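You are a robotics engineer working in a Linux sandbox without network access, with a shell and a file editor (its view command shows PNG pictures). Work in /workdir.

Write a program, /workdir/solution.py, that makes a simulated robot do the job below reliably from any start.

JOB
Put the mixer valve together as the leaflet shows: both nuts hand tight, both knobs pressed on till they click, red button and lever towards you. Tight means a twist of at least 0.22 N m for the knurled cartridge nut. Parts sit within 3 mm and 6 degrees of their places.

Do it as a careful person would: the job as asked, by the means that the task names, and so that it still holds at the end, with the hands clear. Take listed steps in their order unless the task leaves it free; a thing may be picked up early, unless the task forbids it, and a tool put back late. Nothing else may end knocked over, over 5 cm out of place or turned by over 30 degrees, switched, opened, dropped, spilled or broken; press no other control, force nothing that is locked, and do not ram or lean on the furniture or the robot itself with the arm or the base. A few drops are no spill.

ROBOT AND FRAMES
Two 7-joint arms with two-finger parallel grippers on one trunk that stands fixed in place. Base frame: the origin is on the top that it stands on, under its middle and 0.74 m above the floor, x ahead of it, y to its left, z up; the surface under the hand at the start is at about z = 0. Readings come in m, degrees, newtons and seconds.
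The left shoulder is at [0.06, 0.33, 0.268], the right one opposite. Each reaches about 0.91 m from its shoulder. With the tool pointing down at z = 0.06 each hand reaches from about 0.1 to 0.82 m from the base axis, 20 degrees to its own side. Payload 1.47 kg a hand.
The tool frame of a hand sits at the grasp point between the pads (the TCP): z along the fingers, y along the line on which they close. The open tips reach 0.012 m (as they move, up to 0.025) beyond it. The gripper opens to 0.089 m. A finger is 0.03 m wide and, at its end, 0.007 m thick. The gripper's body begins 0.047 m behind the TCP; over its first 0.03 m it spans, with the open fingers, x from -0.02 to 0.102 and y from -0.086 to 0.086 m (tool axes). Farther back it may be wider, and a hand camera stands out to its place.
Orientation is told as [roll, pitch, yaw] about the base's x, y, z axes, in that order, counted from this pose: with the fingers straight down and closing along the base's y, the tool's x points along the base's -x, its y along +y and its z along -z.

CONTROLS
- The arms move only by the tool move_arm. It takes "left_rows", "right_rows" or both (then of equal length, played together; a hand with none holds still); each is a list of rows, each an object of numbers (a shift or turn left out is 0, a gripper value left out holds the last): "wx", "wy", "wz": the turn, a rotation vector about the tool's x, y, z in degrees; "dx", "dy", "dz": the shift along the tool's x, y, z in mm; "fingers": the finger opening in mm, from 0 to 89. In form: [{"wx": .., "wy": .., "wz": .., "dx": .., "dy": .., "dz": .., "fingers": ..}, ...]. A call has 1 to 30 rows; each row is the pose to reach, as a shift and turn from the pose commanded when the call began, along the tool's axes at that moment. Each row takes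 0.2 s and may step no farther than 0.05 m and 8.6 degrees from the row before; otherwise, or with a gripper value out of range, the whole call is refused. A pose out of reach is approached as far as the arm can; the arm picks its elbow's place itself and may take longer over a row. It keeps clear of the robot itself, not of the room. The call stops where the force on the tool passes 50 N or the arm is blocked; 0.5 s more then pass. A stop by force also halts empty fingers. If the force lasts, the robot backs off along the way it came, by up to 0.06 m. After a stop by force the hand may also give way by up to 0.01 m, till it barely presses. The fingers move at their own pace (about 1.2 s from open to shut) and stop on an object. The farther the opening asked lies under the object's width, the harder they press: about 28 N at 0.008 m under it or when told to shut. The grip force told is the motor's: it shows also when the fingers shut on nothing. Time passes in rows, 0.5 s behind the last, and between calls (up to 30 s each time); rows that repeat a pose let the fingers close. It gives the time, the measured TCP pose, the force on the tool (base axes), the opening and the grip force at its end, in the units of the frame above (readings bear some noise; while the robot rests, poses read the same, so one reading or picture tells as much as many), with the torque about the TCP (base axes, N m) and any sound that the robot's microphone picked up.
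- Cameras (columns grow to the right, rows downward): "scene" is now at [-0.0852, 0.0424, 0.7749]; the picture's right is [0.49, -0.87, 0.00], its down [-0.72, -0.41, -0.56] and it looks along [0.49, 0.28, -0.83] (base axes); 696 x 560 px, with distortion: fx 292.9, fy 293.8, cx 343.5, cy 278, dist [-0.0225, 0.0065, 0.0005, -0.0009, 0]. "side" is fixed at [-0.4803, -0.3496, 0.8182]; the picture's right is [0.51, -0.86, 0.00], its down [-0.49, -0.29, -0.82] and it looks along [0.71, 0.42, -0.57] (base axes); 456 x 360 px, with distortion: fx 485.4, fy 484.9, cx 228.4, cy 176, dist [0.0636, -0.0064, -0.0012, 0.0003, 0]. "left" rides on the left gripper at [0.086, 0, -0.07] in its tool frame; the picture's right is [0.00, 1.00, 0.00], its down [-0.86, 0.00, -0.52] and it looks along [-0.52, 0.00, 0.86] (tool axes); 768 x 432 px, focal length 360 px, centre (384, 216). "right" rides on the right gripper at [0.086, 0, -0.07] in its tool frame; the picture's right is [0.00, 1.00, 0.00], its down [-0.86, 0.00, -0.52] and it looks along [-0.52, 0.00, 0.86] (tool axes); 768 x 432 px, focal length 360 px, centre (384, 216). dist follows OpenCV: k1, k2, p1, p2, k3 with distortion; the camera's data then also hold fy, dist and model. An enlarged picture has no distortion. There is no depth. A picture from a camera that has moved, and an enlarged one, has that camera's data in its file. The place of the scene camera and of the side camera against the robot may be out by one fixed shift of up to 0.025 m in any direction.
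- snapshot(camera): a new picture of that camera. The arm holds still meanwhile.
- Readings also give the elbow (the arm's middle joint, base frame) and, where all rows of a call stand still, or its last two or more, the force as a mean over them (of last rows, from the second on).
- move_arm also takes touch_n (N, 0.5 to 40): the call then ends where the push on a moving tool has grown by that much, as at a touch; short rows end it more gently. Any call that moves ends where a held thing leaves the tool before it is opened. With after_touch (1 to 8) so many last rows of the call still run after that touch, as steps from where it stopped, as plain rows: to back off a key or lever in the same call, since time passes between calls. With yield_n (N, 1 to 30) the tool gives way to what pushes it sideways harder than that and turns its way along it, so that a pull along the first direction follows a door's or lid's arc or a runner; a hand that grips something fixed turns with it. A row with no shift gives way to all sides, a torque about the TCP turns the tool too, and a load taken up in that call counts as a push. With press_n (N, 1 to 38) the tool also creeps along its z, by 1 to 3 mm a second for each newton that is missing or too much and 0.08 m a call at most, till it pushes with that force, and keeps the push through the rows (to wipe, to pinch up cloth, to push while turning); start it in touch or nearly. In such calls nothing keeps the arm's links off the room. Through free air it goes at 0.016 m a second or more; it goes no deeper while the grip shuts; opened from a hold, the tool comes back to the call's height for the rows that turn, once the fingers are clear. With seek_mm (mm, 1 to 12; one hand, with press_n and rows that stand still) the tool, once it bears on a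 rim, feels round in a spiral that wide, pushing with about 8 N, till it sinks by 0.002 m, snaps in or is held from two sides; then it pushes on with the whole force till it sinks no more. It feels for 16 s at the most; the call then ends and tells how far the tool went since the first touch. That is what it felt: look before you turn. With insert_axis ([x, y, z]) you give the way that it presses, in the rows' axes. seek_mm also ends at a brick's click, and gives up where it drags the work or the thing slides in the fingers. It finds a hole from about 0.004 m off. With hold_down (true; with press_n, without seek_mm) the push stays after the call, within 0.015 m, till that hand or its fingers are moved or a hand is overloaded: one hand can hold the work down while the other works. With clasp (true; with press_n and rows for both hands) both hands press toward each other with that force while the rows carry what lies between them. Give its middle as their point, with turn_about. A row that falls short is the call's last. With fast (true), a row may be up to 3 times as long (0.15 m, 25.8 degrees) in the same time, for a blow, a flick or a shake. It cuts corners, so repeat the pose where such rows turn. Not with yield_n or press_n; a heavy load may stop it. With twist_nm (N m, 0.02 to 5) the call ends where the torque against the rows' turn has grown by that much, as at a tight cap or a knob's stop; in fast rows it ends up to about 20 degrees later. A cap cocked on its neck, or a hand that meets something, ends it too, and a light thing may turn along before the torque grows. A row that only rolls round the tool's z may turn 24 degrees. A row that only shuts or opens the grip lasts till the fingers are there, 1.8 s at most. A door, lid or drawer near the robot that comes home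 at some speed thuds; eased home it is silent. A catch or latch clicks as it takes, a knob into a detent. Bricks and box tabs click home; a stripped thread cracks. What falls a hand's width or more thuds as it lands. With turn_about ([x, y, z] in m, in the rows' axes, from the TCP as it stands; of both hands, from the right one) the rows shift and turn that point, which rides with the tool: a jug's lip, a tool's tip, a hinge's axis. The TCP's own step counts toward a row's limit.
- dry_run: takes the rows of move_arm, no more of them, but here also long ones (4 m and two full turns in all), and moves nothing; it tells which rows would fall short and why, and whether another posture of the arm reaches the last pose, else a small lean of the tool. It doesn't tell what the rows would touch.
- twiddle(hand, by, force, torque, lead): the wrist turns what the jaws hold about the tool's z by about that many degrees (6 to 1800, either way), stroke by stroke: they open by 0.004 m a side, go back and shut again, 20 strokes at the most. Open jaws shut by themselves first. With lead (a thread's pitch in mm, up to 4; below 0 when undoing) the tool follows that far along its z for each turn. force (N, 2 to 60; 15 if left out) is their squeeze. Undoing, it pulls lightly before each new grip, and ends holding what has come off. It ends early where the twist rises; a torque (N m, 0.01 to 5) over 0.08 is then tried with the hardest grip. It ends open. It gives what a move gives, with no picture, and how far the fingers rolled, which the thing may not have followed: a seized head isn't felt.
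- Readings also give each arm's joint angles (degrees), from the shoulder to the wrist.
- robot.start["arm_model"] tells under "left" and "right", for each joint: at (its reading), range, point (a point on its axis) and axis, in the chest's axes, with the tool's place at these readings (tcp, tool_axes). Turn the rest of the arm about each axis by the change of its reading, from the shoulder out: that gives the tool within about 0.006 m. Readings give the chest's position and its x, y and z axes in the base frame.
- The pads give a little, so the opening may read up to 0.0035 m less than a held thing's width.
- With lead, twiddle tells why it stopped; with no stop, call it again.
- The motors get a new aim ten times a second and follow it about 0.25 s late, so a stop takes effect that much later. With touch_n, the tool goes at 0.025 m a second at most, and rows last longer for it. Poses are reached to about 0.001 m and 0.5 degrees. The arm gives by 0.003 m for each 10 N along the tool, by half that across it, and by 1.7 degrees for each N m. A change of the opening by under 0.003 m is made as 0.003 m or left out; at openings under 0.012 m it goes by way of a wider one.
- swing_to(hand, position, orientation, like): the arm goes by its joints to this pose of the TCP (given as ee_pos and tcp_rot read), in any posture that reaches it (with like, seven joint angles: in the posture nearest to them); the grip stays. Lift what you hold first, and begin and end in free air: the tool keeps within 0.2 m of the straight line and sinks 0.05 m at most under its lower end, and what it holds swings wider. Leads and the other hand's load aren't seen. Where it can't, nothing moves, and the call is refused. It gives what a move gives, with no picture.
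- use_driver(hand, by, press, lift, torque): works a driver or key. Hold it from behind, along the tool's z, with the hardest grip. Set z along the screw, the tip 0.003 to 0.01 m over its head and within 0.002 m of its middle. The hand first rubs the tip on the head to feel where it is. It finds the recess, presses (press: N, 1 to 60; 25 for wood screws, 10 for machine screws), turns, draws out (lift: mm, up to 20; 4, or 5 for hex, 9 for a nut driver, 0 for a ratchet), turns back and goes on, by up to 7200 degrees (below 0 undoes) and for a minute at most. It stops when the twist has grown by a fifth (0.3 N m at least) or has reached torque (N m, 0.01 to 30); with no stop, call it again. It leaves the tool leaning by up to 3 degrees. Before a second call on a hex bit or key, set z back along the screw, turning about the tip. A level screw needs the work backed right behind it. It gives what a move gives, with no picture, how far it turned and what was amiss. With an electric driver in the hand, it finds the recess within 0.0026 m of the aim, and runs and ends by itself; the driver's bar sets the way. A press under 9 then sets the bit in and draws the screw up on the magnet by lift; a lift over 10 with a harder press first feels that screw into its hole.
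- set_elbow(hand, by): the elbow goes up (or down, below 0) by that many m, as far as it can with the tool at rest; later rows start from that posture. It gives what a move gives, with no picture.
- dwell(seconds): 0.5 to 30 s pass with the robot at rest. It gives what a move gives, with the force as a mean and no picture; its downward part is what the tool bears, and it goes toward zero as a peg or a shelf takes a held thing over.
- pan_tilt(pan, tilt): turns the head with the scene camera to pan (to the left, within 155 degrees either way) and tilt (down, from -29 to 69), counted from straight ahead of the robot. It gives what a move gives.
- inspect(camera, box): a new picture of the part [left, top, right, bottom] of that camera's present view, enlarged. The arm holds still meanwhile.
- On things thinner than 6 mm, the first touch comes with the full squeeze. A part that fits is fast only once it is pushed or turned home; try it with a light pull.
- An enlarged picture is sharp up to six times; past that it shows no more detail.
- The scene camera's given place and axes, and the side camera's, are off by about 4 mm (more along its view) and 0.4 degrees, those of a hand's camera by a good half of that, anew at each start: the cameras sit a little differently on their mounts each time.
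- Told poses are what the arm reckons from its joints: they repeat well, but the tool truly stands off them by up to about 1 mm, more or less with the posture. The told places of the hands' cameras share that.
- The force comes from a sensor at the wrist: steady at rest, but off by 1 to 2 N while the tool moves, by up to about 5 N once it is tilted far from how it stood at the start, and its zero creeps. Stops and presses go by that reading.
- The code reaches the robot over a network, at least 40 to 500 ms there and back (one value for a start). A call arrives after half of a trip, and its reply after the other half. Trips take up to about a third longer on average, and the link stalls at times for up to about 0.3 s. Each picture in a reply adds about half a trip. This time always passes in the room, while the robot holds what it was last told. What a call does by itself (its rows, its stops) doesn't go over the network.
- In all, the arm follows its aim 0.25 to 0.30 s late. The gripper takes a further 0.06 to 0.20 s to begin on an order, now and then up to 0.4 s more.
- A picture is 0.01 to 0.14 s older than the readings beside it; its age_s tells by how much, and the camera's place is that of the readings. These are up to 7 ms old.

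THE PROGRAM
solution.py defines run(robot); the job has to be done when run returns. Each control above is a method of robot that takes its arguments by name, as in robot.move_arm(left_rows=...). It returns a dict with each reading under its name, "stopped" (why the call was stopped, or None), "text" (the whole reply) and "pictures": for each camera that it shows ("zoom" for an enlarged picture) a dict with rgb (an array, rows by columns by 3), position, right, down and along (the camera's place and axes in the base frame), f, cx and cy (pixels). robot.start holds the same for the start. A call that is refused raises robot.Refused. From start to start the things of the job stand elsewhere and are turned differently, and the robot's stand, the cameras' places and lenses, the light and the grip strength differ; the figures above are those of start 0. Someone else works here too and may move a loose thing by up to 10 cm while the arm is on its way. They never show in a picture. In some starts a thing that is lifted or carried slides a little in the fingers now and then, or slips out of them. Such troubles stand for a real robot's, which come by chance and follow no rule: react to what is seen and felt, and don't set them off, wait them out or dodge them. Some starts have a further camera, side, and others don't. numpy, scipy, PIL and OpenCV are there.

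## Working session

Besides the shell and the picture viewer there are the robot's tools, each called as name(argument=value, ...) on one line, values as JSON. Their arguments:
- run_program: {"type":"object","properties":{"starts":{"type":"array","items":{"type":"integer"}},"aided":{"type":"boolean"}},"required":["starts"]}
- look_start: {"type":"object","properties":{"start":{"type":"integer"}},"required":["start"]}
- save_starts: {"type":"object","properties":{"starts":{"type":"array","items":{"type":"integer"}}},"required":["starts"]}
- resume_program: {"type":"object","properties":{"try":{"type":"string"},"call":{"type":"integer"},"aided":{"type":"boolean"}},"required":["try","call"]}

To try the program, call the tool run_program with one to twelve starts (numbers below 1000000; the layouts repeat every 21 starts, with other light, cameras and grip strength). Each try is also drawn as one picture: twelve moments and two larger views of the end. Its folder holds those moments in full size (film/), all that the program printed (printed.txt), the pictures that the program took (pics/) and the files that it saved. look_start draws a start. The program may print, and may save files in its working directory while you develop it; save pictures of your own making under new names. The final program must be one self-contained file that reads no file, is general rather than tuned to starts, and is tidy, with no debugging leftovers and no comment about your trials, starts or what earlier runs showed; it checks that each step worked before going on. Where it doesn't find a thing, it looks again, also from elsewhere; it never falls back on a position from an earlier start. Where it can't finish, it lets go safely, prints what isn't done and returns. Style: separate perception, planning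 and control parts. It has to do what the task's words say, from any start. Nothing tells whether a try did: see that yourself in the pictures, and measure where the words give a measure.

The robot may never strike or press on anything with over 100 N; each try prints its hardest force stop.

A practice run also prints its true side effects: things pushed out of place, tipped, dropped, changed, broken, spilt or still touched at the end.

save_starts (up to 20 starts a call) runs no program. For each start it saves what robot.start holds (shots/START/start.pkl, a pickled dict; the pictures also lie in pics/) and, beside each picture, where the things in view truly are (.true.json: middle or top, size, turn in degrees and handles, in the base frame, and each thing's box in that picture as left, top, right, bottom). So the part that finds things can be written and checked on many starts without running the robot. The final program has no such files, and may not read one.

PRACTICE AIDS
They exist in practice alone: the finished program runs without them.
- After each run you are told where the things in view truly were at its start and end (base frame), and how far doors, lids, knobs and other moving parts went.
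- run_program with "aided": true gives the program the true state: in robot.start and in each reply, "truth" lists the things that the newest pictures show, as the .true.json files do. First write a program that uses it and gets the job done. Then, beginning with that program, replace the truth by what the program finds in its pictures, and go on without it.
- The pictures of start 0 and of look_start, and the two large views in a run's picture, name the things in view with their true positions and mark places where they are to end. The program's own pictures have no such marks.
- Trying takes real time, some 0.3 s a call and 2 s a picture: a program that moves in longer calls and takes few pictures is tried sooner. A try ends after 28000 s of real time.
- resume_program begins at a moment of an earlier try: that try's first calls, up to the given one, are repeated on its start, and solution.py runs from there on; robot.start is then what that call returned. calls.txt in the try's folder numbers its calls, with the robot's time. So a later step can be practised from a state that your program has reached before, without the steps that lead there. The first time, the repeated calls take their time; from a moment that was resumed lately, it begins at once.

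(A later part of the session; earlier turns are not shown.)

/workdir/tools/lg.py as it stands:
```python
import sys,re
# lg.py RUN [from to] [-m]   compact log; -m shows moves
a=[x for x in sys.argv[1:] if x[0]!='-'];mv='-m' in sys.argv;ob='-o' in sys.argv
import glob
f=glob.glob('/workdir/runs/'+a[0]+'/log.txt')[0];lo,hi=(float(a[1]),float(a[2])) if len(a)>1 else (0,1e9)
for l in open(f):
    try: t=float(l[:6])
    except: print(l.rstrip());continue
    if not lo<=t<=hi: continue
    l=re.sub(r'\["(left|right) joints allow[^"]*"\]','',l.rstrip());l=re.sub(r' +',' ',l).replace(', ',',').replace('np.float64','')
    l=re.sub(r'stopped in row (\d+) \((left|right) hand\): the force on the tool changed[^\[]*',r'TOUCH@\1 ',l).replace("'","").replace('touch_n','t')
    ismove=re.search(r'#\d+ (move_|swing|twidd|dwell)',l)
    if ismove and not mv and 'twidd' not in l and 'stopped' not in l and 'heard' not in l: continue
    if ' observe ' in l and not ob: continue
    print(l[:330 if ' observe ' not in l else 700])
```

run_program(starts=[212,213,214,215,216,217,218,219,220,221,222,223])

```text
start 212: the program ran to its end; ended at 691 s after 280 calls; force stops 0; side effects: none; picture: runs/030_start212/film.png
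truly, at the start (base frame, m): white thermostatic cartridge middle [0.443, 0.078, 0.031], turned -45.0 degrees; chrome sleeve middle [0.365, 0.336, 0.023], turned 27.0 degrees; blue flow cartridge middle [0.575, 0.209, 0.031], turned -122.0 degrees; chrome sleeve middle [0.217, 0.02, 0.023], turned -15.0 degrees; red stop ring middle [0.138, 0.099, 0.005], turned 35.0 degrees; chrome face plate middle [0.224, 0.328, 0.005], turned -57.0 degrees; knurled cartridge nut middle [0.603, 0.275, 0.008], turned -178.0 degrees; temperature knob middle [0.527, 0.321, 0.015], turned -107.0 degrees; knurled cartridge nut middle [0.408, 0.268, 0.008], turned 157.0 degrees; lever knob middle [0.256, 0.126, 0.015], turned 82.0 degrees; leaflet middle [0.561, -0.051, 0.133], turned -143.0 degrees
truly, at the end (base frame, m): white thermostatic cartridge middle [0.426, 0.171, 0.079], turned -44.0 degrees; chrome sleeve middle [0.426, 0.172, 0.071], turned -47.0 degrees; blue flow cartridge middle [0.367, 0.111, 0.079], turned -91.0 degrees; chrome sleeve middle [0.367, 0.111, 0.071], turned 45.0 degrees; red stop ring middle [0.426, 0.171, 0.086], turned 5.0 degrees; chrome face plate middle [0.397, 0.142, 0.073], turned -135.0 degrees; knurled cartridge nut middle [0.366, 0.112, 0.074], turned 120.0 degrees; temperature knob middle [0.424, 0.173, 0.109], turned -134.0 degrees; knurled cartridge nut middle [0.426, 0.171, 0.074], turned 139.0 degrees; lever knob middle [0.357, 0.121, 0.109], turned -135.0 degrees
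564 fit Setback('the fingers missed the temperature knob')
 585 down The mixer valve is assembled.
t 691.3 real 1181 cpu 42

start 213: the program ran to its end; ended at 659 s after 269 calls; force stops 0; side effects: none; picture: runs/030_start213/film.png
truly, at the start (base frame, m): white thermostatic cartridge middle [0.268, -0.041, 0.031], turned -121.0 degrees; chrome sleeve middle [0.651, 0.284, 0.023], turned -125.0 degrees; blue flow cartridge middle [0.534, 0.505, 0.031], turned -17.0 degrees; chrome sleeve middle [0.254, -0.126, 0.023], turned -19.0 degrees; red stop ring middle [0.36, 0.458, 0.005], turned 32.0 degrees; chrome face plate middle [0.155, 0.221, 0.005], turned 70.0 degrees; knurled cartridge nut middle [0.535, 0.305, 0.008], turned 80.0 degrees; temperature knob middle [0.34, 0.214, 0.015], turned -10.0 degrees; knurled cartridge nut middle [0.256, 0.34, 0.008], turned 95.0 degrees; lever knob middle [0.081, 0.08, 0.015], turned 163.0 degrees; leaflet middle [0.528, 0.022, 0.133], turned -133.0 degrees
truly, at the end (base frame, m): white thermostatic cartridge middle [0.425, 0.171, 0.079], turned -76.0 degrees; chrome sleeve middle [0.426, 0.171, 0.071], turned -155.0 degrees; blue flow cartridge middle [0.366, 0.111, 0.079], turned -77.0 degrees; chrome sleeve middle [0.366, 0.112, 0.071], turned -49.0 degrees; red stop ring middle [0.426, 0.171, 0.086], turned 62.0 degrees; chrome face plate middle [0.397, 0.141, 0.073], turned -135.0 degrees; knurled cartridge nut middle [0.366, 0.112, 0.074], turned 59.0 degrees; temperature knob middle [0.424, 0.173, 0.109], turned -134.0 degrees; knurled cartridge nut middle [0.426, 0.171, 0.074], turned 47.0 degrees; lever knob middle [0.356, 0.121, 0.109], turned -132.0 degrees
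 597 down The mixer valve is assembled.
t 658.5 real 1179 cpu 39

start 214: the program ran to its end; ended at 629 s after 269 calls; force stops 0; side effects: none; picture: runs/030_start214/film.png
truly, at the start (base frame, m): white thermostatic cartridge middle [0.213, -0.148, 0.031], turned -20.0 degrees; chrome sleeve middle [0.602, 0.237, 0.023], turned 133.0 degrees; blue flow cartridge middle [0.393, 0.026, 0.031], turned -41.0 degrees; chrome sleeve middle [0.158, 0.054, 0.023], turned 27.0 degrees; red stop ring middle [0.618, 0.345, 0.005], turned 157.0 degrees; chrome face plate middle [0.234, 0.232, 0.011], turned -91.0 degrees; knurled cartridge nut middle [0.376, 0.293, 0.008], turned -115.0 degrees; temperature knob middle [0.431, 0.36, 0.015], turned 148.0 degrees; knurled cartridge nut middle [0.149, -0.137, 0.008], turned 56.0 degrees; lever knob middle [0.105, 0.145, 0.015], turned 164.0 degrees; leaflet middle [0.564, -0.05, 0.133], turned -126.0 degrees
truly, at the end (base frame, m): white thermostatic cartridge middle [0.39, 0.136, 0.079], turned 70.0 degrees; chrome sleeve middle [0.331, 0.076, 0.071], turned 103.0 degrees; blue flow cartridge middle [0.331, 0.077, 0.079], turned -41.0 degrees; chrome sleeve middle [0.391, 0.135, 0.071], turned 96.0 degrees; red stop ring middle [0.391, 0.136, 0.086], turned 52.0 degrees; chrome face plate middle [0.361, 0.106, 0.073], turned -136.0 degrees; knurled cartridge nut middle [0.331, 0.076, 0.074], turned -163.0 degrees; temperature knob middle [0.388, 0.137, 0.109], turned -133.0 degrees; knurled cartridge nut middle [0.39, 0.136, 0.074], turned 68.0 degrees; lever knob middle [0.321, 0.086, 0.109], turned -136.0 degrees
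559 fit Slipped('the lever knob slipped from the fingers')
sThe mixer valve is assembled.
t 629.0 real 1090 cpu 45

start 215: the program ran to its end; ended at 656 s after 273 calls; force stops 0; side effects: none; picture: runs/030_start215/film.png
truly, at the start (base frame, m): white thermostatic cartridge middle [0.231, 0.161, 0.031], turned -136.0 degrees; chrome sleeve middle [0.407, 0.139, 0.023], turned -8.0 degrees; blue flow cartridge middle [0.099, 0.065, 0.031], turned 156.0 degrees; chrome sleeve middle [0.079, -0.224, 0.023], turned -83.0 degrees; red stop ring middle [0.473, 0.18, 0.005], turned 64.0 degrees; chrome face plate middle [0.24, 0.29, 0.005], turned -41.0 degrees; knurled cartridge nut middle [0.389, 0.24, 0.008], turned -122.0 degrees; temperature knob middle [0.342, 0.349, 0.015], turned -93.0 degrees; knurled cartridge nut middle [0.298, 0.006, 0.008], turned 91.0 degrees; lever knob middle [0.233, -0.071, 0.015], turned -144.0 degrees; leaflet middle [0.46, -0.068, 0.133], turned -133.0 degrees
truly, at the end (base frame, m): white thermostatic cartridge middle [0.285, 0.1, 0.079], turned -151.0 degrees; chrome sleeve middle [0.225, 0.041, 0.071], turned -93.0 degrees; blue flow cartridge middle [0.225, 0.041, 0.079], turned 141.0 degrees; chrome sleeve middle [0.284, 0.1, 0.071], turned 37.0 degrees; red stop ring middle [0.284, 0.1, 0.086], turned 63.0 degrees; chrome face plate middle [0.254, 0.071, 0.073], turned -135.0 degrees; knurled cartridge nut middle [0.284, 0.1, 0.074], turned -153.0 degrees; temperature knob middle [0.282, 0.102, 0.109], turned -134.0 degrees; knurled cartridge nut middle [0.225, 0.041, 0.074], turned 72.0 degrees; lever knob middle [0.215, 0.051, 0.109], turned -135.0 degrees; leaflet middle [0.46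, -0.068, 0.133], turned -133.0 degrees
 428 down sThe mixer valve is assembled.
t 656.1 real 1183 cpu 53

start 216: the program ran to its end; ended at 640 s after 269 calls; force stops 0; side effects: none; picture: runs/030_start216/film.png
truly, at the start (base frame, m): white thermostatic cartridge middle [0.249, -0.009, 0.031], turned 112.0 degrees; chrome sleeve middle [0.449, 0.299, 0.023], turned 78.0 degrees; blue flow cartridge middle [0.391, 0.273, 0.031], turned 130.0 degrees; chrome sleeve middle [0.096, -0.019, 0.023], turned -18.0 degrees; red stop ring middle [0.541, 0.359, 0.005], turned 110.0 degrees; chrome face plate middle [0.243, 0.314, 0.005], turned 50.0 degrees; knurled cartridge nut middle [0.545, 0.275, 0.008], turned 44.0 degrees; temperature knob middle [0.391, 0.418, 0.015], turned -147.0 degrees; knurled cartridge nut middle [0.269, -0.155, 0.008], turned -110.0 degrees; lever knob middle [0.204, 0.164, 0.015], turned 47.0 degrees; leaflet middle [0.583, 0.026, 0.133], turned -122.0 degrees
truly, at the end (base frame, m): white thermostatic cartridge middle [0.426, 0.171, 0.079], turned 112.0 degrees; chrome sleeve middle [0.366, 0.112, 0.071], turned 78.0 degrees; blue flow cartridge middle [0.366, 0.112, 0.079], turned 130.0 degrees; chrome sleeve middle [0.426, 0.171, 0.071], turned -85.0 degrees; red stop ring middle [0.425, 0.171, 0.086], turned 50.0 degrees; chrome face plate middle [0.397, 0.142, 0.073], turned -135.0 degrees; knurled cartridge nut middle [0.366, 0.112, 0.074], turned -33.0 degrees; temperature knob middle [0.424, 0.173, 0.109], turned -136.0 degrees; knurled cartridge nut middle [0.426, 0.171, 0.074], turned -8.0 degrees; lever knob middle [0.357, 0.121, 0.109], turned -135.0 degrees
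 433 down The mixer valve is assembled.
t 640.2 real 1122 cpu 41

start 217: the program ran to its end; ended at 620 s after 255 calls; force stops 0; side effects: none; picture: runs/030_start217/film.png
truly, at the start (base frame, m): white thermostatic cartridge middle [0.208, 0.266, 0.031], turned 86.0 degrees; chrome sleeve middle [0.606, 0.299, 0.023], turned 126.0 degrees; blue flow cartridge middle [0.406, 0.475, 0.031], turned 144.0 degrees; chrome sleeve middle [0.123, 0.198, 0.023], turned -7.0 degrees; red stop ring middle [0.403, 0.258, 0.005], turned -97.0 degrees; chrome face plate middle [0.314, 0.393, 0.005], turned -38.0 degrees; knurled cartridge nut middle [0.579, 0.236, 0.008], turned -126.0 degrees; temperature knob middle [0.683, 0.384, 0.015], turned -111.0 degrees; knurled cartridge nut middle [0.125, 0.056, 0.008], turned 168.0 degrees; lever knob middle [0.157, -0.033, 0.015], turned -52.0 degrees; leaflet middle [0.593, 0.02, 0.133], turned -141.0 degrees
truly, at the end (base frame, m): white thermostatic cartridge middle [0.426, 0.171, 0.079], turned 56.0 degrees; chrome sleeve middle [0.367, 0.111, 0.071], turned 96.0 degrees; blue flow cartridge middle [0.366, 0.111, 0.079], turned 114.0 degrees; chrome sleeve middle [0.426, 0.171, 0.071], turned -38.0 degrees; red stop ring middle [0.426, 0.171, 0.086], turned -97.0 degrees; chrome face plate middle [0.397, 0.14, 0.073], turned -135.0 degrees; knurled cartridge nut middle [0.426, 0.171, 0.074], turned 157.0 degrees; temperature knob middle [0.424, 0.173, 0.109], turned -135.0 degrees; knurled cartridge nut middle [0.366, 0.112, 0.074], turned 166.0 degrees; lever knob middle [0.357, 0.121, 0.109], turned -135.0 degrees
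sThe mixer valve is assembled.
t 620.4 real 1055 cpu 29

start 218: the program ran to its end; ended at 673 s after 278 calls; force stops 0; side effects: none; picture: runs/030_start218/film.png
truly, at the start (base frame, m): white thermostatic cartridge middle [0.153, 0.255, 0.031], turned -141.0 degrees; chrome sleeve middle [0.5, 0.31, 0.023], turned -79.0 degrees; blue flow cartridge middle [0.473, 0.394, 0.031], turned -142.0 degrees; chrome sleeve middle [0.406, 0.043, 0.023], turned 122.0 degrees; red stop ring middle [0.757, 0.272, 0.005], turned 83.0 degrees; chrome face plate middle [0.269, 0.352, 0.005], turned 17.0 degrees; knurled cartridge nut middle [0.663, 0.216, 0.008], turned -133.0 degrees; temperature knob middle [0.595, 0.334, 0.015], turned -133.0 degrees; knurled cartridge nut middle [0.093, -0.064, 0.008], turned -169.0 degrees; lever knob middle [0.199, 0.01, 0.015], turned -44.0 degrees; leaflet middle [0.545, -0.042, 0.133], turned -134.0 degrees
truly, at the end (base frame, m): white thermostatic cartridge middle [0.425, 0.171, 0.079], turned 23.0 degrees; chrome sleeve middle [0.426, 0.171, 0.071], turned -79.0 degrees; blue flow cartridge middle [0.366, 0.112, 0.079], turned 144.0 degrees; chrome sleeve middle [0.366, 0.111, 0.071], turned 123.0 degrees; red stop ring middle [0.425, 0.172, 0.086], turned 143.0 degrees; chrome face plate middle [0.396, 0.14, 0.073], turned -135.0 degrees; knurled cartridge nut middle [0.366, 0.112, 0.074], turned 179.0 degrees; temperature knob middle [0.424, 0.173, 0.109], turned -135.0 degrees; knurled cartridge nut middle [0.426, 0.171, 0.074], turned 128.0 degrees; lever knob middle [0.357, 0.121, 0.109], turned -134.0 degrees
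 72 down  179 down The mixer valve is assembled.
t 672.7 real 1149 cpu 48

start 219: the program ran to its end; ended at 689 s after 319 calls; force stops 0; side effects: bv heat nut on the floor; picture: runs/030_start219/film.png
truly, at the start (base frame, m): white thermostatic cartridge middle [0.229, 0.128, 0.031], turned -66.0 degrees; chrome sleeve middle [0.586, 0.282, 0.023], turned -100.0 degrees; blue flow cartridge middle [0.701, 0.259, 0.031], turned -32.0 degrees; chrome sleeve middle [0.26, -0.043, 0.023], turned 123.0 degrees; red stop ring middle [0.593, 0.452, 0.005], turned 147.0 degrees; chrome face plate middle [0.312, 0.312, 0.011], turned -157.0 degrees; knurled cartridge nut middle [0.479, 0.378, 0.008], turned 127.0 degrees; temperature knob middle [0.53, 0.155, 0.015], turned -8.0 degrees; knurled cartridge nut middle [0.212, 0.206, 0.008], turned -83.0 degrees; lever knob middle [0.335, -0.216, 0.015], turned 106.0 degrees; leaflet middle [0.565, -0.029, 0.133], turned -136.0 degrees
truly, at the end (base frame, m): white thermostatic cartridge middle [0.426, 0.171, 0.079], turned -80.0 degrees; chrome sleeve middle [0.586, 0.282, 0.023], turned -100.0 degrees; blue flow cartridge middle [0.366, 0.112, 0.079], turned -62.0 degrees; chrome sleeve middle [0.26, -0.043, 0.023], turned 123.0 degrees; red stop ring middle [0.593, 0.452, 0.005], turned 147.0 degrees; chrome face plate middle [0.178, 0.059, 0.005], turned 106.0 degrees; knurled cartridge nut middle [-1.038, 2.869, -0.722], turned 35.0 degrees; temperature knob middle [0.53, 0.155, 0.015], turned -8.0 degrees; knurled cartridge nut middle [0.426, 0.171, 0.074], turned 158.0 degrees; lever knob middle [0.335, -0.216, 0.015], turned 106.0 degrees
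115 travel Slipped('the cartridge nut slipped from the fingers')
s 149 down 301 travel Slipped('the cartridge nut slipped from the fingers')
ssssssssssssss 495 down ssssssssssssssssssss689 fit GiveUp("I can't find the cartridge nut")
Stopped: I can't find the cartridge nut. Not done: nut on the cold side, stop ring on the white cartridge, sleeve on the hot side, sleeve on the cold side, face plate, temperature knob, lever knob.
t 688.7 real 1281 cpu 196

start 220: the program ran to its end; ended at 580 s after 248 calls; force stops 0; side effects: none; picture: runs/030_start220/film.png
truly, at the start (base frame, m): white thermostatic cartridge middle [0.16, 0.109, 0.031], turned -11.0 degrees; chrome sleeve middle [0.589, 0.275, 0.023], turned 110.0 degrees; blue flow cartridge middle [0.461, 0.328, 0.031], turned 102.0 degrees; chrome sleeve middle [0.222, 0.245, 0.023], turned 51.0 degrees; red stop ring middle [0.644, 0.397, 0.005], turned 119.0 degrees; chrome face plate middle [0.29, 0.33, 0.012], turned -56.0 degrees; knurled cartridge nut middle [0.498, 0.379, 0.008], turned -70.0 degrees; temperature knob middle [0.704, 0.276, 0.015], turned -40.0 degrees; knurled cartridge nut middle [0.225, 0.041, 0.008], turned -95.0 degrees; lever knob middle [0.169, -0.08, 0.015], turned 101.0 degrees; leaflet middle [0.472, -0.089, 0.133], turned -116.0 degrees
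truly, at the end (base frame, m): white thermostatic cartridge middle [0.426, 0.171, 0.079], turned -42.0 degrees; chrome sleeve middle [0.425, 0.171, 0.071], turned 65.0 degrees; blue flow cartridge middle [0.367, 0.111, 0.079], turned 57.0 degrees; chrome sleeve middle [0.366, 0.111, 0.071], turned 35.0 degrees; red stop ring middle [0.426, 0.17, 0.086], turned -136.0 degrees; chrome face plate middle [0.396, 0.141, 0.073], turned -135.0 degrees; knurled cartridge nut middle [0.426, 0.171, 0.074], turned -137.0 degrees; temperature knob middle [0.424, 0.173, 0.109], turned -134.0 degrees; knurled cartridge nut middle [0.366, 0.112, 0.074], turned -127.0 degrees; lever knob middle [0.357, 0.121, 0.109], turned -135.0 degrees
The mixer valve is assembled.
t 579.7 real 1060 cpu 27

start 221: the program ran to its end; ended at 632 s after 274 calls; force stops 0; side effects: none; picture: runs/030_start221/film.png
truly, at the start (base frame, m): white thermostatic cartridge middle [0.189, 0.02, 0.031], turned -81.0 degrees; chrome sleeve middle [0.276, 0.407, 0.023], turned -114.0 degrees; blue flow cartridge middle [0.308, 0.537, 0.031], turned 115.0 degrees; chrome sleeve middle [0.419, -0.165, 0.023], turned -4.0 degrees; red stop ring middle [0.205, 0.345, 0.005], turned 80.0 degrees; chrome face plate middle [0.255, 0.17, 0.017], turned -90.0 degrees; knurled cartridge nut middle [0.385, 0.453, 0.008], turned 77.0 degrees; temperature knob middle [0.156, 0.208, 0.015], turned -80.0 degrees; knurled cartridge nut middle [0.21, -0.104, 0.008], turned -135.0 degrees; lever knob middle [0.421, 0.004, 0.015], turned -1.0 degrees; leaflet middle [0.624, 0.215, 0.133], turned -96.0 degrees
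truly, at the end (base frame, m): white thermostatic cartridge middle [0.38, 0.222, 0.079], turned -93.0 degrees; chrome sleeve middle [0.38, 0.138, 0.071], turned 25.0 degrees; blue flow cartridge middle [0.38, 0.138, 0.079], turned 54.0 degrees; chrome sleeve middle [0.381, 0.222, 0.071], turned 22.0 degrees; red stop ring middle [0.38, 0.222, 0.086], turned 75.0 degrees; chrome face plate middle [0.381, 0.18, 0.073], turned -90.0 degrees; knurled cartridge nut middle [0.38, 0.222, 0.074], turned 74.0 degrees; temperature knob middle [0.377, 0.222, 0.109], turned -91.0 degrees; knurled cartridge nut middle [0.38, 0.138, 0.074], turned 178.0 degrees; lever knob middle [0.366, 0.138, 0.109], turned -91.0 degrees
51 fit Slipped('the white cartridge slipped from the fingers')
s 478 down The mixer valve is assembled.
t 632.4 real 1139 cpu 53

start 222: the program ran to its end; ended at 700 s after 286 calls; force stops 0; side effects: none; picture: runs/030_start222/film.png
truly, at the start (base frame, m): white thermostatic cartridge middle [0.254, 0.044, 0.031], turned -48.0 degrees; chrome sleeve middle [0.667, 0.29, 0.023], turned -113.0 degrees; blue flow cartridge middle [0.578, 0.293, 0.031], turned 7.0 degrees; chrome sleeve middle [0.152, 0.034, 0.023], turned 68.0 degrees; red stop ring middle [0.291, 0.329, 0.005], turned 140.0 degrees; chrome face plate middle [0.24, 0.222, 0.012], turned -45.0 degrees; knurled cartridge nut middle [0.413, 0.317, 0.008], turned 173.0 degrees; temperature knob middle [0.568, 0.388, 0.015], turned -42.0 degrees; knurled cartridge nut middle [0.261, -0.058, 0.008], turned -113.0 degrees; lever knob middle [0.208, 0.128, 0.015], turned 45.0 degrees; leaflet middle [0.55, 0.006, 0.133], turned -130.0 degrees
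truly, at the end (base frame, m): white thermostatic cartridge middle [0.426, 0.171, 0.079], turned -49.0 degrees; chrome sleeve middle [0.425, 0.171, 0.071], turned -143.0 degrees; blue flow cartridge middle [0.366, 0.111, 0.079], turned -23.0 degrees; chrome sleeve middle [0.366, 0.112, 0.071], turned 83.0 degrees; red stop ring middle [0.426, 0.171, 0.086], turned 130.0 degrees; chrome face plate middle [0.397, 0.142, 0.073], turned -135.0 degrees; knurled cartridge nut middle [0.366, 0.112, 0.074], turned 170.0 degrees; temperature knob middle [0.424, 0.173, 0.109], turned -134.0 degrees; knurled cartridge nut middle [0.426, 0.171, 0.074], turned -105.0 degrees; lever knob middle [0.357, 0.121, 0.109], turned -134.0 degrees
410 fit Slipped('the stop ring slipped from the fingers')
ss595 fit Slipped('the temperature knob slipped from the fingers')
sThe mixer valve is assembled.
t 700.3 real 1239 cpu 48

start 223: the program ran to its end; ended at 601 s after 270 calls; force stops 0; side effects: none; picture: runs/030_start223/film.png
truly, at the start (base frame, m): white thermostatic cartridge middle [0.14, 0.138, 0.031], turned 130.0 degrees; chrome sleeve middle [0.364, 0.333, 0.023], turned 178.0 degrees; blue flow cartridge middle [0.481, 0.141, 0.031], turned -172.0 degrees; chrome sleeve middle [0.14, -0.033, 0.023], turned -65.0 degrees; red stop ring middle [0.217, 0.152, 0.005], turned 56.0 degrees; chrome face plate middle [0.29, 0.446, 0.005], turned -162.0 degrees; knurled cartridge nut middle [0.165, 0.27, 0.008], turned 87.0 degrees; temperature knob middle [0.523, 0.376, 0.015], turned 116.0 degrees; knurled cartridge nut middle [0.09, 0.089, 0.008], turned -110.0 degrees; lever knob middle [0.229, 0.006, 0.015], turned 93.0 degrees; leaflet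 middle [0.486, -0.048, 0.133], turned -136.0 degrees
truly, at the end (base frame, m): white thermostatic cartridge middle [0.355, 0.171, 0.079], turned 115.0 degrees; chrome sleeve middle [0.355, 0.171, 0.071], turned -152.0 degrees; blue flow cartridge middle [0.296, 0.112, 0.079], turned -172.0 degrees; chrome sleeve middle [0.295, 0.111, 0.071], turned -110.0 degrees; red stop ring middle [0.355, 0.171, 0.086], turned 41.0 degrees; chrome face plate middle [0.325, 0.141, 0.073], turned -135.0 degrees; knurled cartridge nut middle [0.355, 0.171, 0.074], turned 80.0 degrees; temperature knob middle [0.353, 0.173, 0.109], turned -135.0 degrees; knurled cartridge nut middle [0.296, 0.112, 0.074], turned -142.0 degrees; lever knob middle [0.286, 0.121, 0.109], turned -135.0 degrees; leaflet middle [0.486, -0.048, 0.133], turned -136.0 degrees
 108 down sThe mixer valve is assembled.
t 600.9 real 1063 cpu 34
```

```bash
cd /workdir; python3 tools/lg.py 030_start219 100 310 -m | grep -v " fallen " | cut -c1-210 | grep -v "observe\|twidd" | sed -n '1,200p' | awk 'NR<22 || NR>(200-0) {print} {a[NR]=$0} END {print "..."; for(i=NR-22;i<=NR;i++) print a[i]}'
```

```text
 101.8 #75 swing r -> [210.3,205.8,119.7] [0.1,0.2,135.0] q [74,23,1,105,0,52,120] dq 1 F [0.2,-0.2,-0.1] Mz 0.0 w 47.6
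 101.8 #77 refind cartridge nut 0.97 [211.9,205.5,0.0] y0.0 t0.0 was cartridge nut 0.96 [211.4,205.8,0.0] y0.0 t0.0
 101.8 #77 plan_grasp 0.2s (right,31.08,detours 0,[211.9,205.5,29.8],lean 0,[74,32,0,108,0,40,119])
 103.7 #78 move_ r (1,{fingers: 48.0}) -> [210.3,205.7,120.0] [0.0,0.2,135.0] q [74,23,1,105,0,52,120] F [0.1,-0.2,-0.1] Mz 0.0 w 47.6
 106.2 #79 move_ r (2,{dx: 1.2,dy: -1.0,dz: 45.2,wy: -0.2}) {t: 4.0} -> [211.8,204.9,74.9] [-0.2,-0.2,135.0] q [73,27,1,107,0,46,119] F [0.3,-0.1,0.2] Mz 0.0 w 47.6
 109.1 #80 move_ r (12,{dx: -0.1,dy: -0.3,dz: 45.1,wx: -0.2,wy: 0.2}) {t: 4.0} -> [212.0,205.7,29.3] [0.0,-0.1,135.0] q [73,32,1,108,-1,40,120] F [0.2,-0.1,0.1] Mz 0.0 w 47.6
 110.5 #81 move_ r (1,{fingers: 0.0}) -> [212.1,205.5,29.7] [0.2,0.2,135.0] q [74,32,1,107,-1,41,120] F [0.2,-0.4,0.4] Mz -0.01 w 35.6
 112.7 #82 move_ r (7,{dx: 0.2,dy: 0.5,dz: -90.1,wx: 0.2,wy: -0.2}) -> [211.5,205.5,119.5] [0.0,-0.1,135.1] q [73,23,1,105,0,52,119] F [0.5,-0.1,-0.9] Mz 0.0 w 35.6
 114.7 #83 HEARD thud
 114.7 #83 swing r -> [376.5,186.3,153.7] [0.2,0.1,168.6] q [58,30,0,88,0,62,70] dq 17 F [2.5,-1.7,0.1] Mz -0.02 w 0.0 stopped (right hand): the held thing left the tool; the commanded pose is now the measured 
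 114.7 #83 EXC in travel Slipped(the cartridge nut slipped from the fingers)
 116.3 #84 move_ l (1,{fingers: 70.0}) -> [15.7,165.9,420.0] [0.1,-0.3,-55.2] q [104,-54,0,125,0,109,-130] F [-0.1,-0.4,-0.5] Mz -0.01 w 70.0
 118.1 #85 move_ r (1,{fingers: 70.0}) -> [370.8,189.7,153.2] [0.2,-0.1,169.0] q [58,30,1,88,0,62,70] F [0.3,0.1,-0.1] Mz 0.0 w 70.0
 118.1 #85 plan_search 0.1s (right,-0.55,detours 0,[215.1,249.6,240.0],lean 0,[75,25,0,81,0,73,-135])
 123.2 #86 swing r -> [215.3,249.4,310.0] [0.0,-0.1,30.0] q [72,26,5,69,-2,85,-134] dq 5 F [0.8,-0.3,0.0] Mz -0.01 w 70.0
 124.2 #87 swing r -> [215.3,249.2,240.7] [0.0,0.0,29.9] q [75,26,0,81,0,74,-135] dq 0 F [0.4,0.1,0.3] Mz -0.01 w 70.0
 124.2 #88 plan_part_view 0.2s (right,16.75,detours 0,[240.0,206.7,188.0],lean 0,[71,20,0,97,0,62,-139])
 128.6 #89 swing r -> [240.0,206.4,188.6] [0.1,-0.1,29.9] q [71,20,0,98,0,62,-138] dq 0 F [0.0,-0.3,-0.1] Mz -0.01 w 70.0
 128.6 #91 refind cartridge nut 0.94 [257.4,216.8,0.0] y0.0 t0.0 was cartridge nut 0.92 [258.1,217.1,0.0] y0.0 t0.0
 128.6 #91 refind cartridge nut 0.94 [257.4,216.8,0.0] y0.0 t0.0 was cartridge nut 0.89 [257.3,216.7,0.0] y0.0 t0.0
 128.6 #91 plan_grasp 1.1s (right,147.47,detours 1,[251.8,222.5,26.8],lean 0,[71,37,0,100,0,43,-64])
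...
 277.7 #131 === STEP nut on the cold side
 277.7 #131 plan_part_view 0.2s (left,27.06,detours 0,[466.2,359.9,133.0],lean 0,[-4,-4,0,138,0,46,-124])
 280.5 #132 swing r -> [160.0,-157.1,630.2] [-0.2,-0.1,122.3] q [60,-17,0,57,0,140,118] dq 0 F [0.2,-0.2,0.0] Mz -0.01 w 48.4
 282.4 #133 swing l -> [271.4,74.1,302.8] [0.1,0.2,2.4] q [50,-29,0,131,0,77,-127] dq 0 F [0.1,-0.4,-0.6] Mz -0.01 w 70.0
 284.4 #134 swing l -> [466.3,360.0,132.8] [0.0,0.0,60.1] q [-2,-4,-3,138,0,46,-124] dq 3 F [0.0,-0.2,-0.8] Mz 0.0 w 70.0
 284.4 #136 refind cartridge nut 0.92 [478.8,377.0,0.0] y0.0 t0.0 was cartridge nut 0.93 [478.8,377.8,0.0] y0.0 t0.0
 284.4 #136 refind cartridge nut 0.92 [478.8,377.0,0.0] y0.0 t0.0 was cartridge nut 0.84 [476.2,377.2,0.0] y0.0 t0.0
 284.4 #136 plan_grasp 0.2s (left,19.5,detours 0,[478.8,377.0,29.8],lean 0,[-6,13,0,139,0,28,-126])
 287.9 #137 move_ l (1,{fingers: 48.0}) -> [466.1,360.1,132.6] [0.0,0.0,60.0] q [-2,-4,-3,138,0,46,-124] F [0.2,-0.5,-0.8] Mz -0.01 w 48.0
 291.0 #138 move_ l (3,{dx: -21.0,dy: -2.6,dz: 57.8}) {t: 4.0} -> [478.6,376.9,74.8] [0.0,0.0,60.0] q [-3,6,-4,138,1,36,-127] F [0.1,-0.4,-0.8] Mz -0.01 w 48.0
 294.0 #139 move_ l (12,{dx: -0.2,dy: -0.1,dz: 45.0}) {t: 4.0} -> [479.4,376.9,30.2] [0.0,0.0,60.0] q [-3,13,-3,139,2,28,-128] F [0.0,-0.5,-0.8] Mz -0.01 w 48.0
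 295.4 #140 move_ l (1,{fingers: 0.0}) -> [479.4,377.0,30.3] [0.0,0.0,60.0] q [-3,13,-3,139,2,28,-128] F [-0.2,-0.5,-0.8] Mz -0.01 w 35.6
 297.2 #141 move_ l (6,{dx: 0.3,dy: 0.5,dz: -89.5}) -> [478.1,376.6,119.9] [0.0,0.0,60.0] q [-3,0,-3,136,0,44,-126] F [0.1,-0.5,-1.5] Mz -0.01 w 35.6
 298.5 #142 swing l -> [478.7,376.7,190.3] [-0.1,0.0,60.0] q [-3,-7,-3,131,0,56,-126] dq 0 F [0.1,-0.5,-1.6] Mz -0.01 w 35.6
 300.8 #143 HEARD thud
 300.8 #143 swing l -> [422.7,185.6,174.1] [-0.2,-0.2,108.9] q [22,-11,0,138,0,53,-49] dq 39 F [-0.6,-2.2,-1.2] Mz -0.02 w 0.0 stopped (left hand): the held thing left the tool; the commanded pose is now the me
 300.8 #143 EXC in travel Slipped(the cartridge nut slipped from the fingers)
 302.8 #144 HEARD thud,thud
 302.8 #144 move_ l (1,{fingers: 70.0}) -> [424.7,188.7,173.6] [-0.1,-0.1,109.1] q [22,-11,0,138,0,53,-50] F [0.0,-0.5,-0.9] Mz -0.01 w 69.6 [heard: thud,thud]
 304.2 #145 move_ r (1,{fingers: 70.0}) -> [160.1,-157.0,630.1] [0.0,0.0,122.4] q [60,-17,0,56,0,140,118] F [0.1,-0.1,0.0] Mz 0.0 w 70.4
 304.2 #145 plan_search 0.1s (left,-0.52,detours 0,[356.9,33.0,260.0],lean 0,[45,-11,0,123,0,68,-135])
 307.0 #146 swing l -> [356.8,32.6,259.7] [-0.1,0.0,0.1] q [40,-11,4,123,1,68,-136] dq 5 F [0.1,-0.5,-0.9] Mz -0.01 w 69.6
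 307.0 #147 plan_search 0.1s (left,-0.42,detours 0,[660.0,329.9,240.0],lean 0,[0,26,0,81,0,74,135])
```

View /workdir/runs/030_start219/film.png

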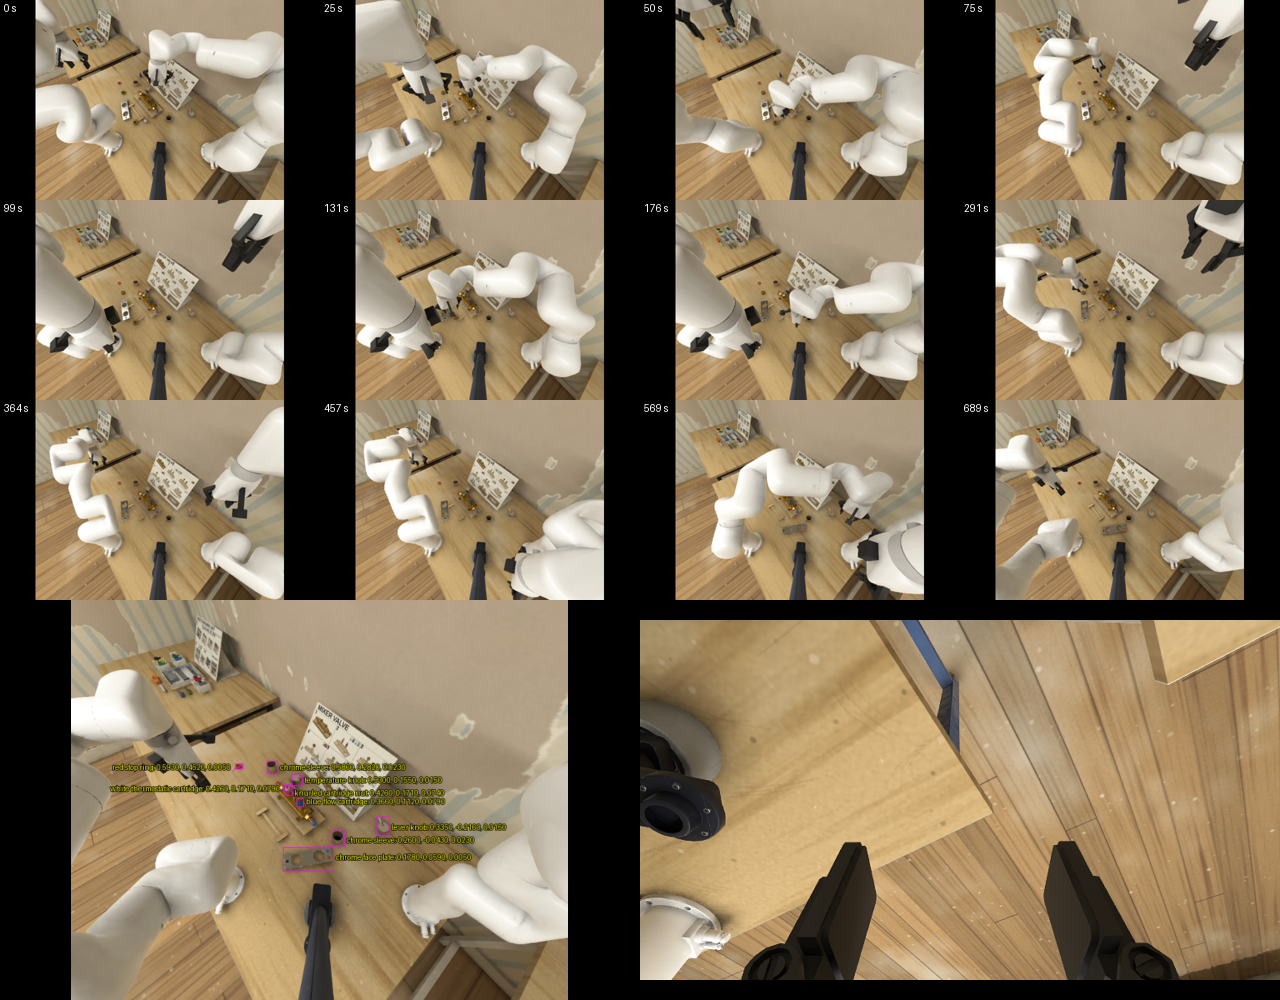

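```bash
cd /workdir; grep -h HEARD runs/030_*/log.txt runs/028_*/log.txt | awk '{print $4}' | sort | uniq -c; cat src/c_vision.py
```

```text
     42 snap
      3 thud
      1 thud,
# =============================================================================
# Perception: pictures and model matching
# =============================================================================


def ramp(values, zero, one):
    return np.clip((values - zero) / (one - zero), 0, 1)


def tones(rgb):
    """Redness, yellowness and lightness, on a logarithmic scale."""
    r, g, b = np.moveaxis(np.log(rgb.astype(np.float32) + 12), -1, 0)
    return np.stack([r - g, g - b, (r + g) / 2], axis=-1)


class View:
    """A picture with its pinhole camera. `wood` holds the bench's tones in that camera."""

    def __init__(self, rgb, pose, focal, centre, wood):
        self.rgb, self.pose, self.focal, self.centre, self.wood = rgb, pose, focal, np.asarray(centre), wood
        self.eye = place(pose)
        self.extent = np.array(rgb.shape[1::-1])

    def posed(self, pose):
        return View(self.rgb, pose, self.focal, self.centre, self.wood)

    def pixels(self, seen):
        """Where points of the camera's frame fall in the picture."""
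        return seen[..., :2] / np.maximum(seen[..., 2:], 1) * self.focal + self.centre

    def project(self, points):
        return self.pixels(apply(inv(self.pose), points))

    def covers(self, pixels, border=2):
        return ((pixels > border) & (pixels < self.extent - border)).all(-1)

    def density(self, point):
        """Pixels per mm at a point."""
        return self.focal / max(apply(inv(self.pose), point)[2], 1)

    def near(self, point, radius, grain):
        """The picture as a camera at the same spot would take it, aimed at a point, at `grain` mm a pixel."""
        ahead = (point - self.eye) / norm(point - self.eye)
        down = np.cross(ahead, self.pose[:3, 0])
        pose = frame(np.cross(down, ahead), down, ahead, self.eye)
        finer = int(np.clip(np.ceil(self.density(point) * grain - 0.2), 1, 4))
        half, focal = int(radius / grain) + 4, norm(point - self.eye) / grain
        rays = np.array([[1, 0, 0.5 - half * finer], [0, 1, 0.5 - half * finer], [0, 0, focal * finer]])
        lens = np.array([[self.focal, 0, self.centre[0] - 0.5], [0, self.focal, self.centre[1] - 0.5], [0, 0, 1]])
        rgb = cv2.warpPerspective(self.rgb, lens @ self.pose[:3, :3].T @ pose[:3, :3] @ rays, (2 * half * finer,) * 2,
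                                  flags=cv2.INTER_LINEAR | cv2.WARP_INVERSE_MAP, borderValue=(0, 0, 0))
        rgb = cv2.resize(rgb, (2 * half, 2 * half), interpolation=cv2.INTER_AREA)
        return View(rgb, pose, focal, (half, half), self.wood)

    def sample(self, points):
        """The colours at a grid of points; black where the picture ends."""
        pixels = (self.project(points) - 0.5).astype(np.float32)
        return cv2.remap(self.rgb, pixels[..., 0], pixels[..., 1], cv2.INTER_LINEAR)

    @cached_property
    def smooth(self):
        return cv2.GaussianBlur(np.log(self.rgb.astype(np.float32) + 20), (0, 0), 1.0)

    @cached_property
    def edges(self):
        """Edge strength from 0 to 1, as a complex number whose phase is twice the edge's direction."""
        shades = cv2.GaussianBlur(tones(self.rgb), (0, 0), 0.8) * np.float32([1.5, 1.5, 1])
        slope = (cv2.Scharr(shades, -1, 1, 0) + 1j * cv2.Scharr(shades, -1, 0, 1)) / 32
        square = (slope * slope).sum(-1)
        known = cv2.erode(self.rgb.any(-1).astype(np.uint8), np.ones((5, 5), np.uint8))
        return (known * square / (abs(square) + 0.04 ** 2)).astype(np.complex64)

    @cached_property
    def paints(self):
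        return paint_maps(self.rgb, self.wood)


def stitch(tiles, focal):
    """One view from enlarged parts of a camera's picture."""
    low = np.min([-t.centre * focal / t.focal for t in tiles], axis=0)
    high = np.max([(t.extent - t.centre) * focal / t.focal for t in tiles], axis=0)
    width, height = np.ceil(high - low).astype(int)
    rgb = np.zeros((height, width, 3), np.uint8)
    for tile in tiles:
        k = focal / tile.focal
        warp = np.c_[k * np.eye(2), k * (0.5 - tile.centre) - low - 0.5]
        cv2.warpAffine(tile.rgb, warp, (width, height), rgb, borderMode=cv2.BORDER_TRANSPARENT)
    return View(rgb, tiles[0].pose, focal, -low, tiles[0].wood)


def paint_maps(rgb, wood):
    """How well each pixel fits each paint, from 0 to 1."""
    red, yellow, light = np.moveaxis(tones(rgb) - wood.astype(np.float32), -1, 0)
    warmth = yellow + red
    maps = [ramp(red - 0.3 * np.maximum(yellow, 0), 0.15, 0.4),
            ramp(-warmth, 0.75, 1.05),
            ramp(yellow, 0.1, 0.3) * ramp(red, 0.35, 0.2),
            ramp(-yellow, 0.04, 0.16) * ramp(-warmth, 1.05, 0.8) * ramp(red, 0.2, 0.05) * ramp(light, -1.2, -0.8),
            ramp(-light, 0.3, 0.8)]
    return np.array(maps) * rgb.any(-1)


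def edge_points(view, body, pose, screens, most=10000):
    """The body's edges in sight, in its own frame. `screens` lists (body, pose) that may hide some."""
    return unscreened(view, body.edges_from(apply(inv(pose), view.eye), most), pose, screens)


def unscreened(view, table, pose, screens):
    for screen, screen_pose in screens:
        back = inv(screen_pose)
        table = table[~screen.blocks(apply(back @ pose, table[:, :3]), apply(back, view.eye))]
    return table


def edge_normals(view, placement, table):
    """The pixels of edge points and the directions across the edges there."""
    pixels = view.pixels(apply(placement, table[:, :3]))
    along = view.pixels(apply(placement, table[:, :3] + 0.1 * table[:, 6:9])) - pixels
    return pixels, along[:, ::-1] * [1, -1] / (norm(along, axis=1)[:, None] + 1e-9)


def match(view, body, pose, offsets, screens=(), most=260):
    """How well the edges and the paints fit, each from 0 to 1, with the body shifted by each offset."""
    placement = inv(view.pose) @ pose
    moves = (offsets @ view.pose[:3, :3]).astype(np.float32)

    def cells(points):
        x, y, z = apply(placement, points).astype(np.float32).T[:, :, None] + moves.T[:, None]
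        zoom = np.float32(view.focal) / np.maximum(z, 1)
        column = np.clip(x * zoom + np.float32(view.centre[0]), 0, int(view.extent[0]) - 1).astype(np.int32)
        row = np.clip(y * zoom + np.float32(view.centre[1]), 0, int(view.extent[1]) - 1).astype(np.int32)
        return row * int(view.extent[0]) + column

    edges = edge_points(view, body, pose, screens, most)
    skin = unscreened(view, body.skin_from(apply(inv(pose), view.eye), pose[2, :3], most // 6), pose, screens)
    if len(edges) < 8:
        return np.zeros((2, len(offsets)))
    across = edge_normals(view, placement, edges)[1] @ [1, -1j]
    edge_fit = ((across ** 2).astype(np.complex64) @ view.edges.ravel()[cells(edges[:, :3])]).real / len(edges)
    paint_fit, weights = np.full(len(offsets), -0.1), 0.1
    for paint in np.unique(skin[:, 6]).astype(int):
        points = skin[skin[:, 6] == paint, :3]
        weight = min(len(points), 12)
        paint_fit = paint_fit + weight * np.log(0.1 + 0.9 * view.paints[paint].ravel()[cells(points)].mean(0))
        weights += weight
    return np.array([np.maximum(edge_fit, 0), np.exp(paint_fit / weights)])


def best_match(view, body, poses, offsets, screens=(), most=260):
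    """The best score over poses and offsets, and its pose."""
    best = (-1.0, None)
    for pose in poses:
        edge_fit, paint_fit = match(view, body, pose, offsets, screens, most)
        scores = np.sqrt((edge_fit + 0.02) * paint_fit)
        k = scores.argmax()
        if scores[k] > best[0]:
            best = (float(scores[k]), shift(*offsets[k]) @ pose)
    return best


def nearest_edges(view, pixels, normals, window):
    """How far off the strongest nearby edge lies along each normal, and its strength."""
    steps = np.arange(-window - 1, window + 1.01, 0.5)
    profile = 0
    for side in (-1.5, 0, 1.5):
        start = pixels - 0.5 + side * normals[:, ::-1] * [-1, 1]
        grid = (start[:, None] + steps[:, None] * normals[:, None]).astype(np.float32)
        profile = profile + cv2.remap(view.smooth, grid[..., 0], grid[..., 1], cv2.INTER_LINEAR,
                                      borderMode=cv2.BORDER_REPLICATE) / 3
    slope = norm(profile[:, 2:] - profile[:, :-2], axis=2)
    before, here, after = slope[:, :-2], slope[:, 1:-1], slope[:, 2:]
    merit = np.sqrt(here) * ((here > before) & (here >= after)) * np.exp(-(steps[2:-2] / window) ** 2)
    pick = np.arange(len(pixels)), merit.argmax(1)
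    bend = np.minimum(before[pick] - 2 * here[pick] + after[pick], -1e-9)
    found = merit[pick] > 0
    return (steps[2:-2][pick[1]] + 0.25 * (before[pick] - after[pick]) / bend) * found, here[pick] * found


def fit_edges(views, body, placement, sigma, screens=(), windows=(2.0, 1.2, 0.7, 0.45, 0.45), start=0.0):
    """The parameters that lay the body's edges on those in the pictures.

    placement(x, view) gives the poses of the camera and of the body; sigma tells how far each
    parameter may stray from zero; windows are the search widths in mm, round by round.
    """
    sigma = np.asarray(sigma, float)
    x = np.zeros(len(sigma)) + start
    free = np.flatnonzero(sigma)
    tables = []
    for view in views:
        camera, pose = placement(x, view)
        tables.append(edge_points(view.posed(camera), body, pose, screens))

    def in_camera(x, view):
        camera, pose = placement(x, view)
        return inv(camera) @ pose

    for window in windows:
        slopes, gaps, weights, scales = [], [], [], []
        for view, table in zip(views, tables):
            seen = in_camera(x, view)
            pixels, normals = edge_normals(view, seen, table)
            inside = view.covers(pixels, 4)
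            if inside.sum() < 8:
                continue
            points, pixels, normals = table[inside, :3], pixels[inside], normals[inside]
            width = max(1.5, window * view.focal / np.median(apply(seen, points)[:, 2]))
            gap, strength = nearest_edges(view, pixels, normals, width)
            moved = [view.pixels(apply(in_camera(x + 0.01 * np.eye(len(x))[k], view), points)) for k in free]
            slopes.append(np.column_stack([((m - pixels) * normals).sum(1) / 0.01 for m in moved]))
            gaps.append(gap)
            weights.append(ramp(strength, 0.008, 0.04) * min(1, 60 / len(gap)))
            scales.append(np.full(len(gap), width / 3))
        if not gaps:
            break
        slope, gap, weight, scale = (np.concatenate(a) for a in (slopes, gaps, weights, scales))
        step, prior = np.zeros(len(free)), sigma[free] ** -2
        for _ in range(6):
            robust = weight / (scale ** 2 + (gap - slope @ step) ** 2)
            pull = slope.T @ (robust * gap) - prior * x[free]
            step = np.linalg.solve(slope.T * robust @ slope + np.diag(prior), pull)
        x[free] += step
    return x


def refine(view, body, pose, sigma, screens=(), axes=shift(), **options):
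    """The body's pose after a fit; sigma holds shifts and turns about its middle, along the given axes."""
    pivot = shift(*apply(pose, body.middle) - place(axes)) @ axes

    def moved(x):
        return pivot @ nudge(x) @ inv(pivot) @ pose

    return moved(fit_edges([view], body, lambda x, _: (view.pose, moved(x)), sigma, screens, **options))
```

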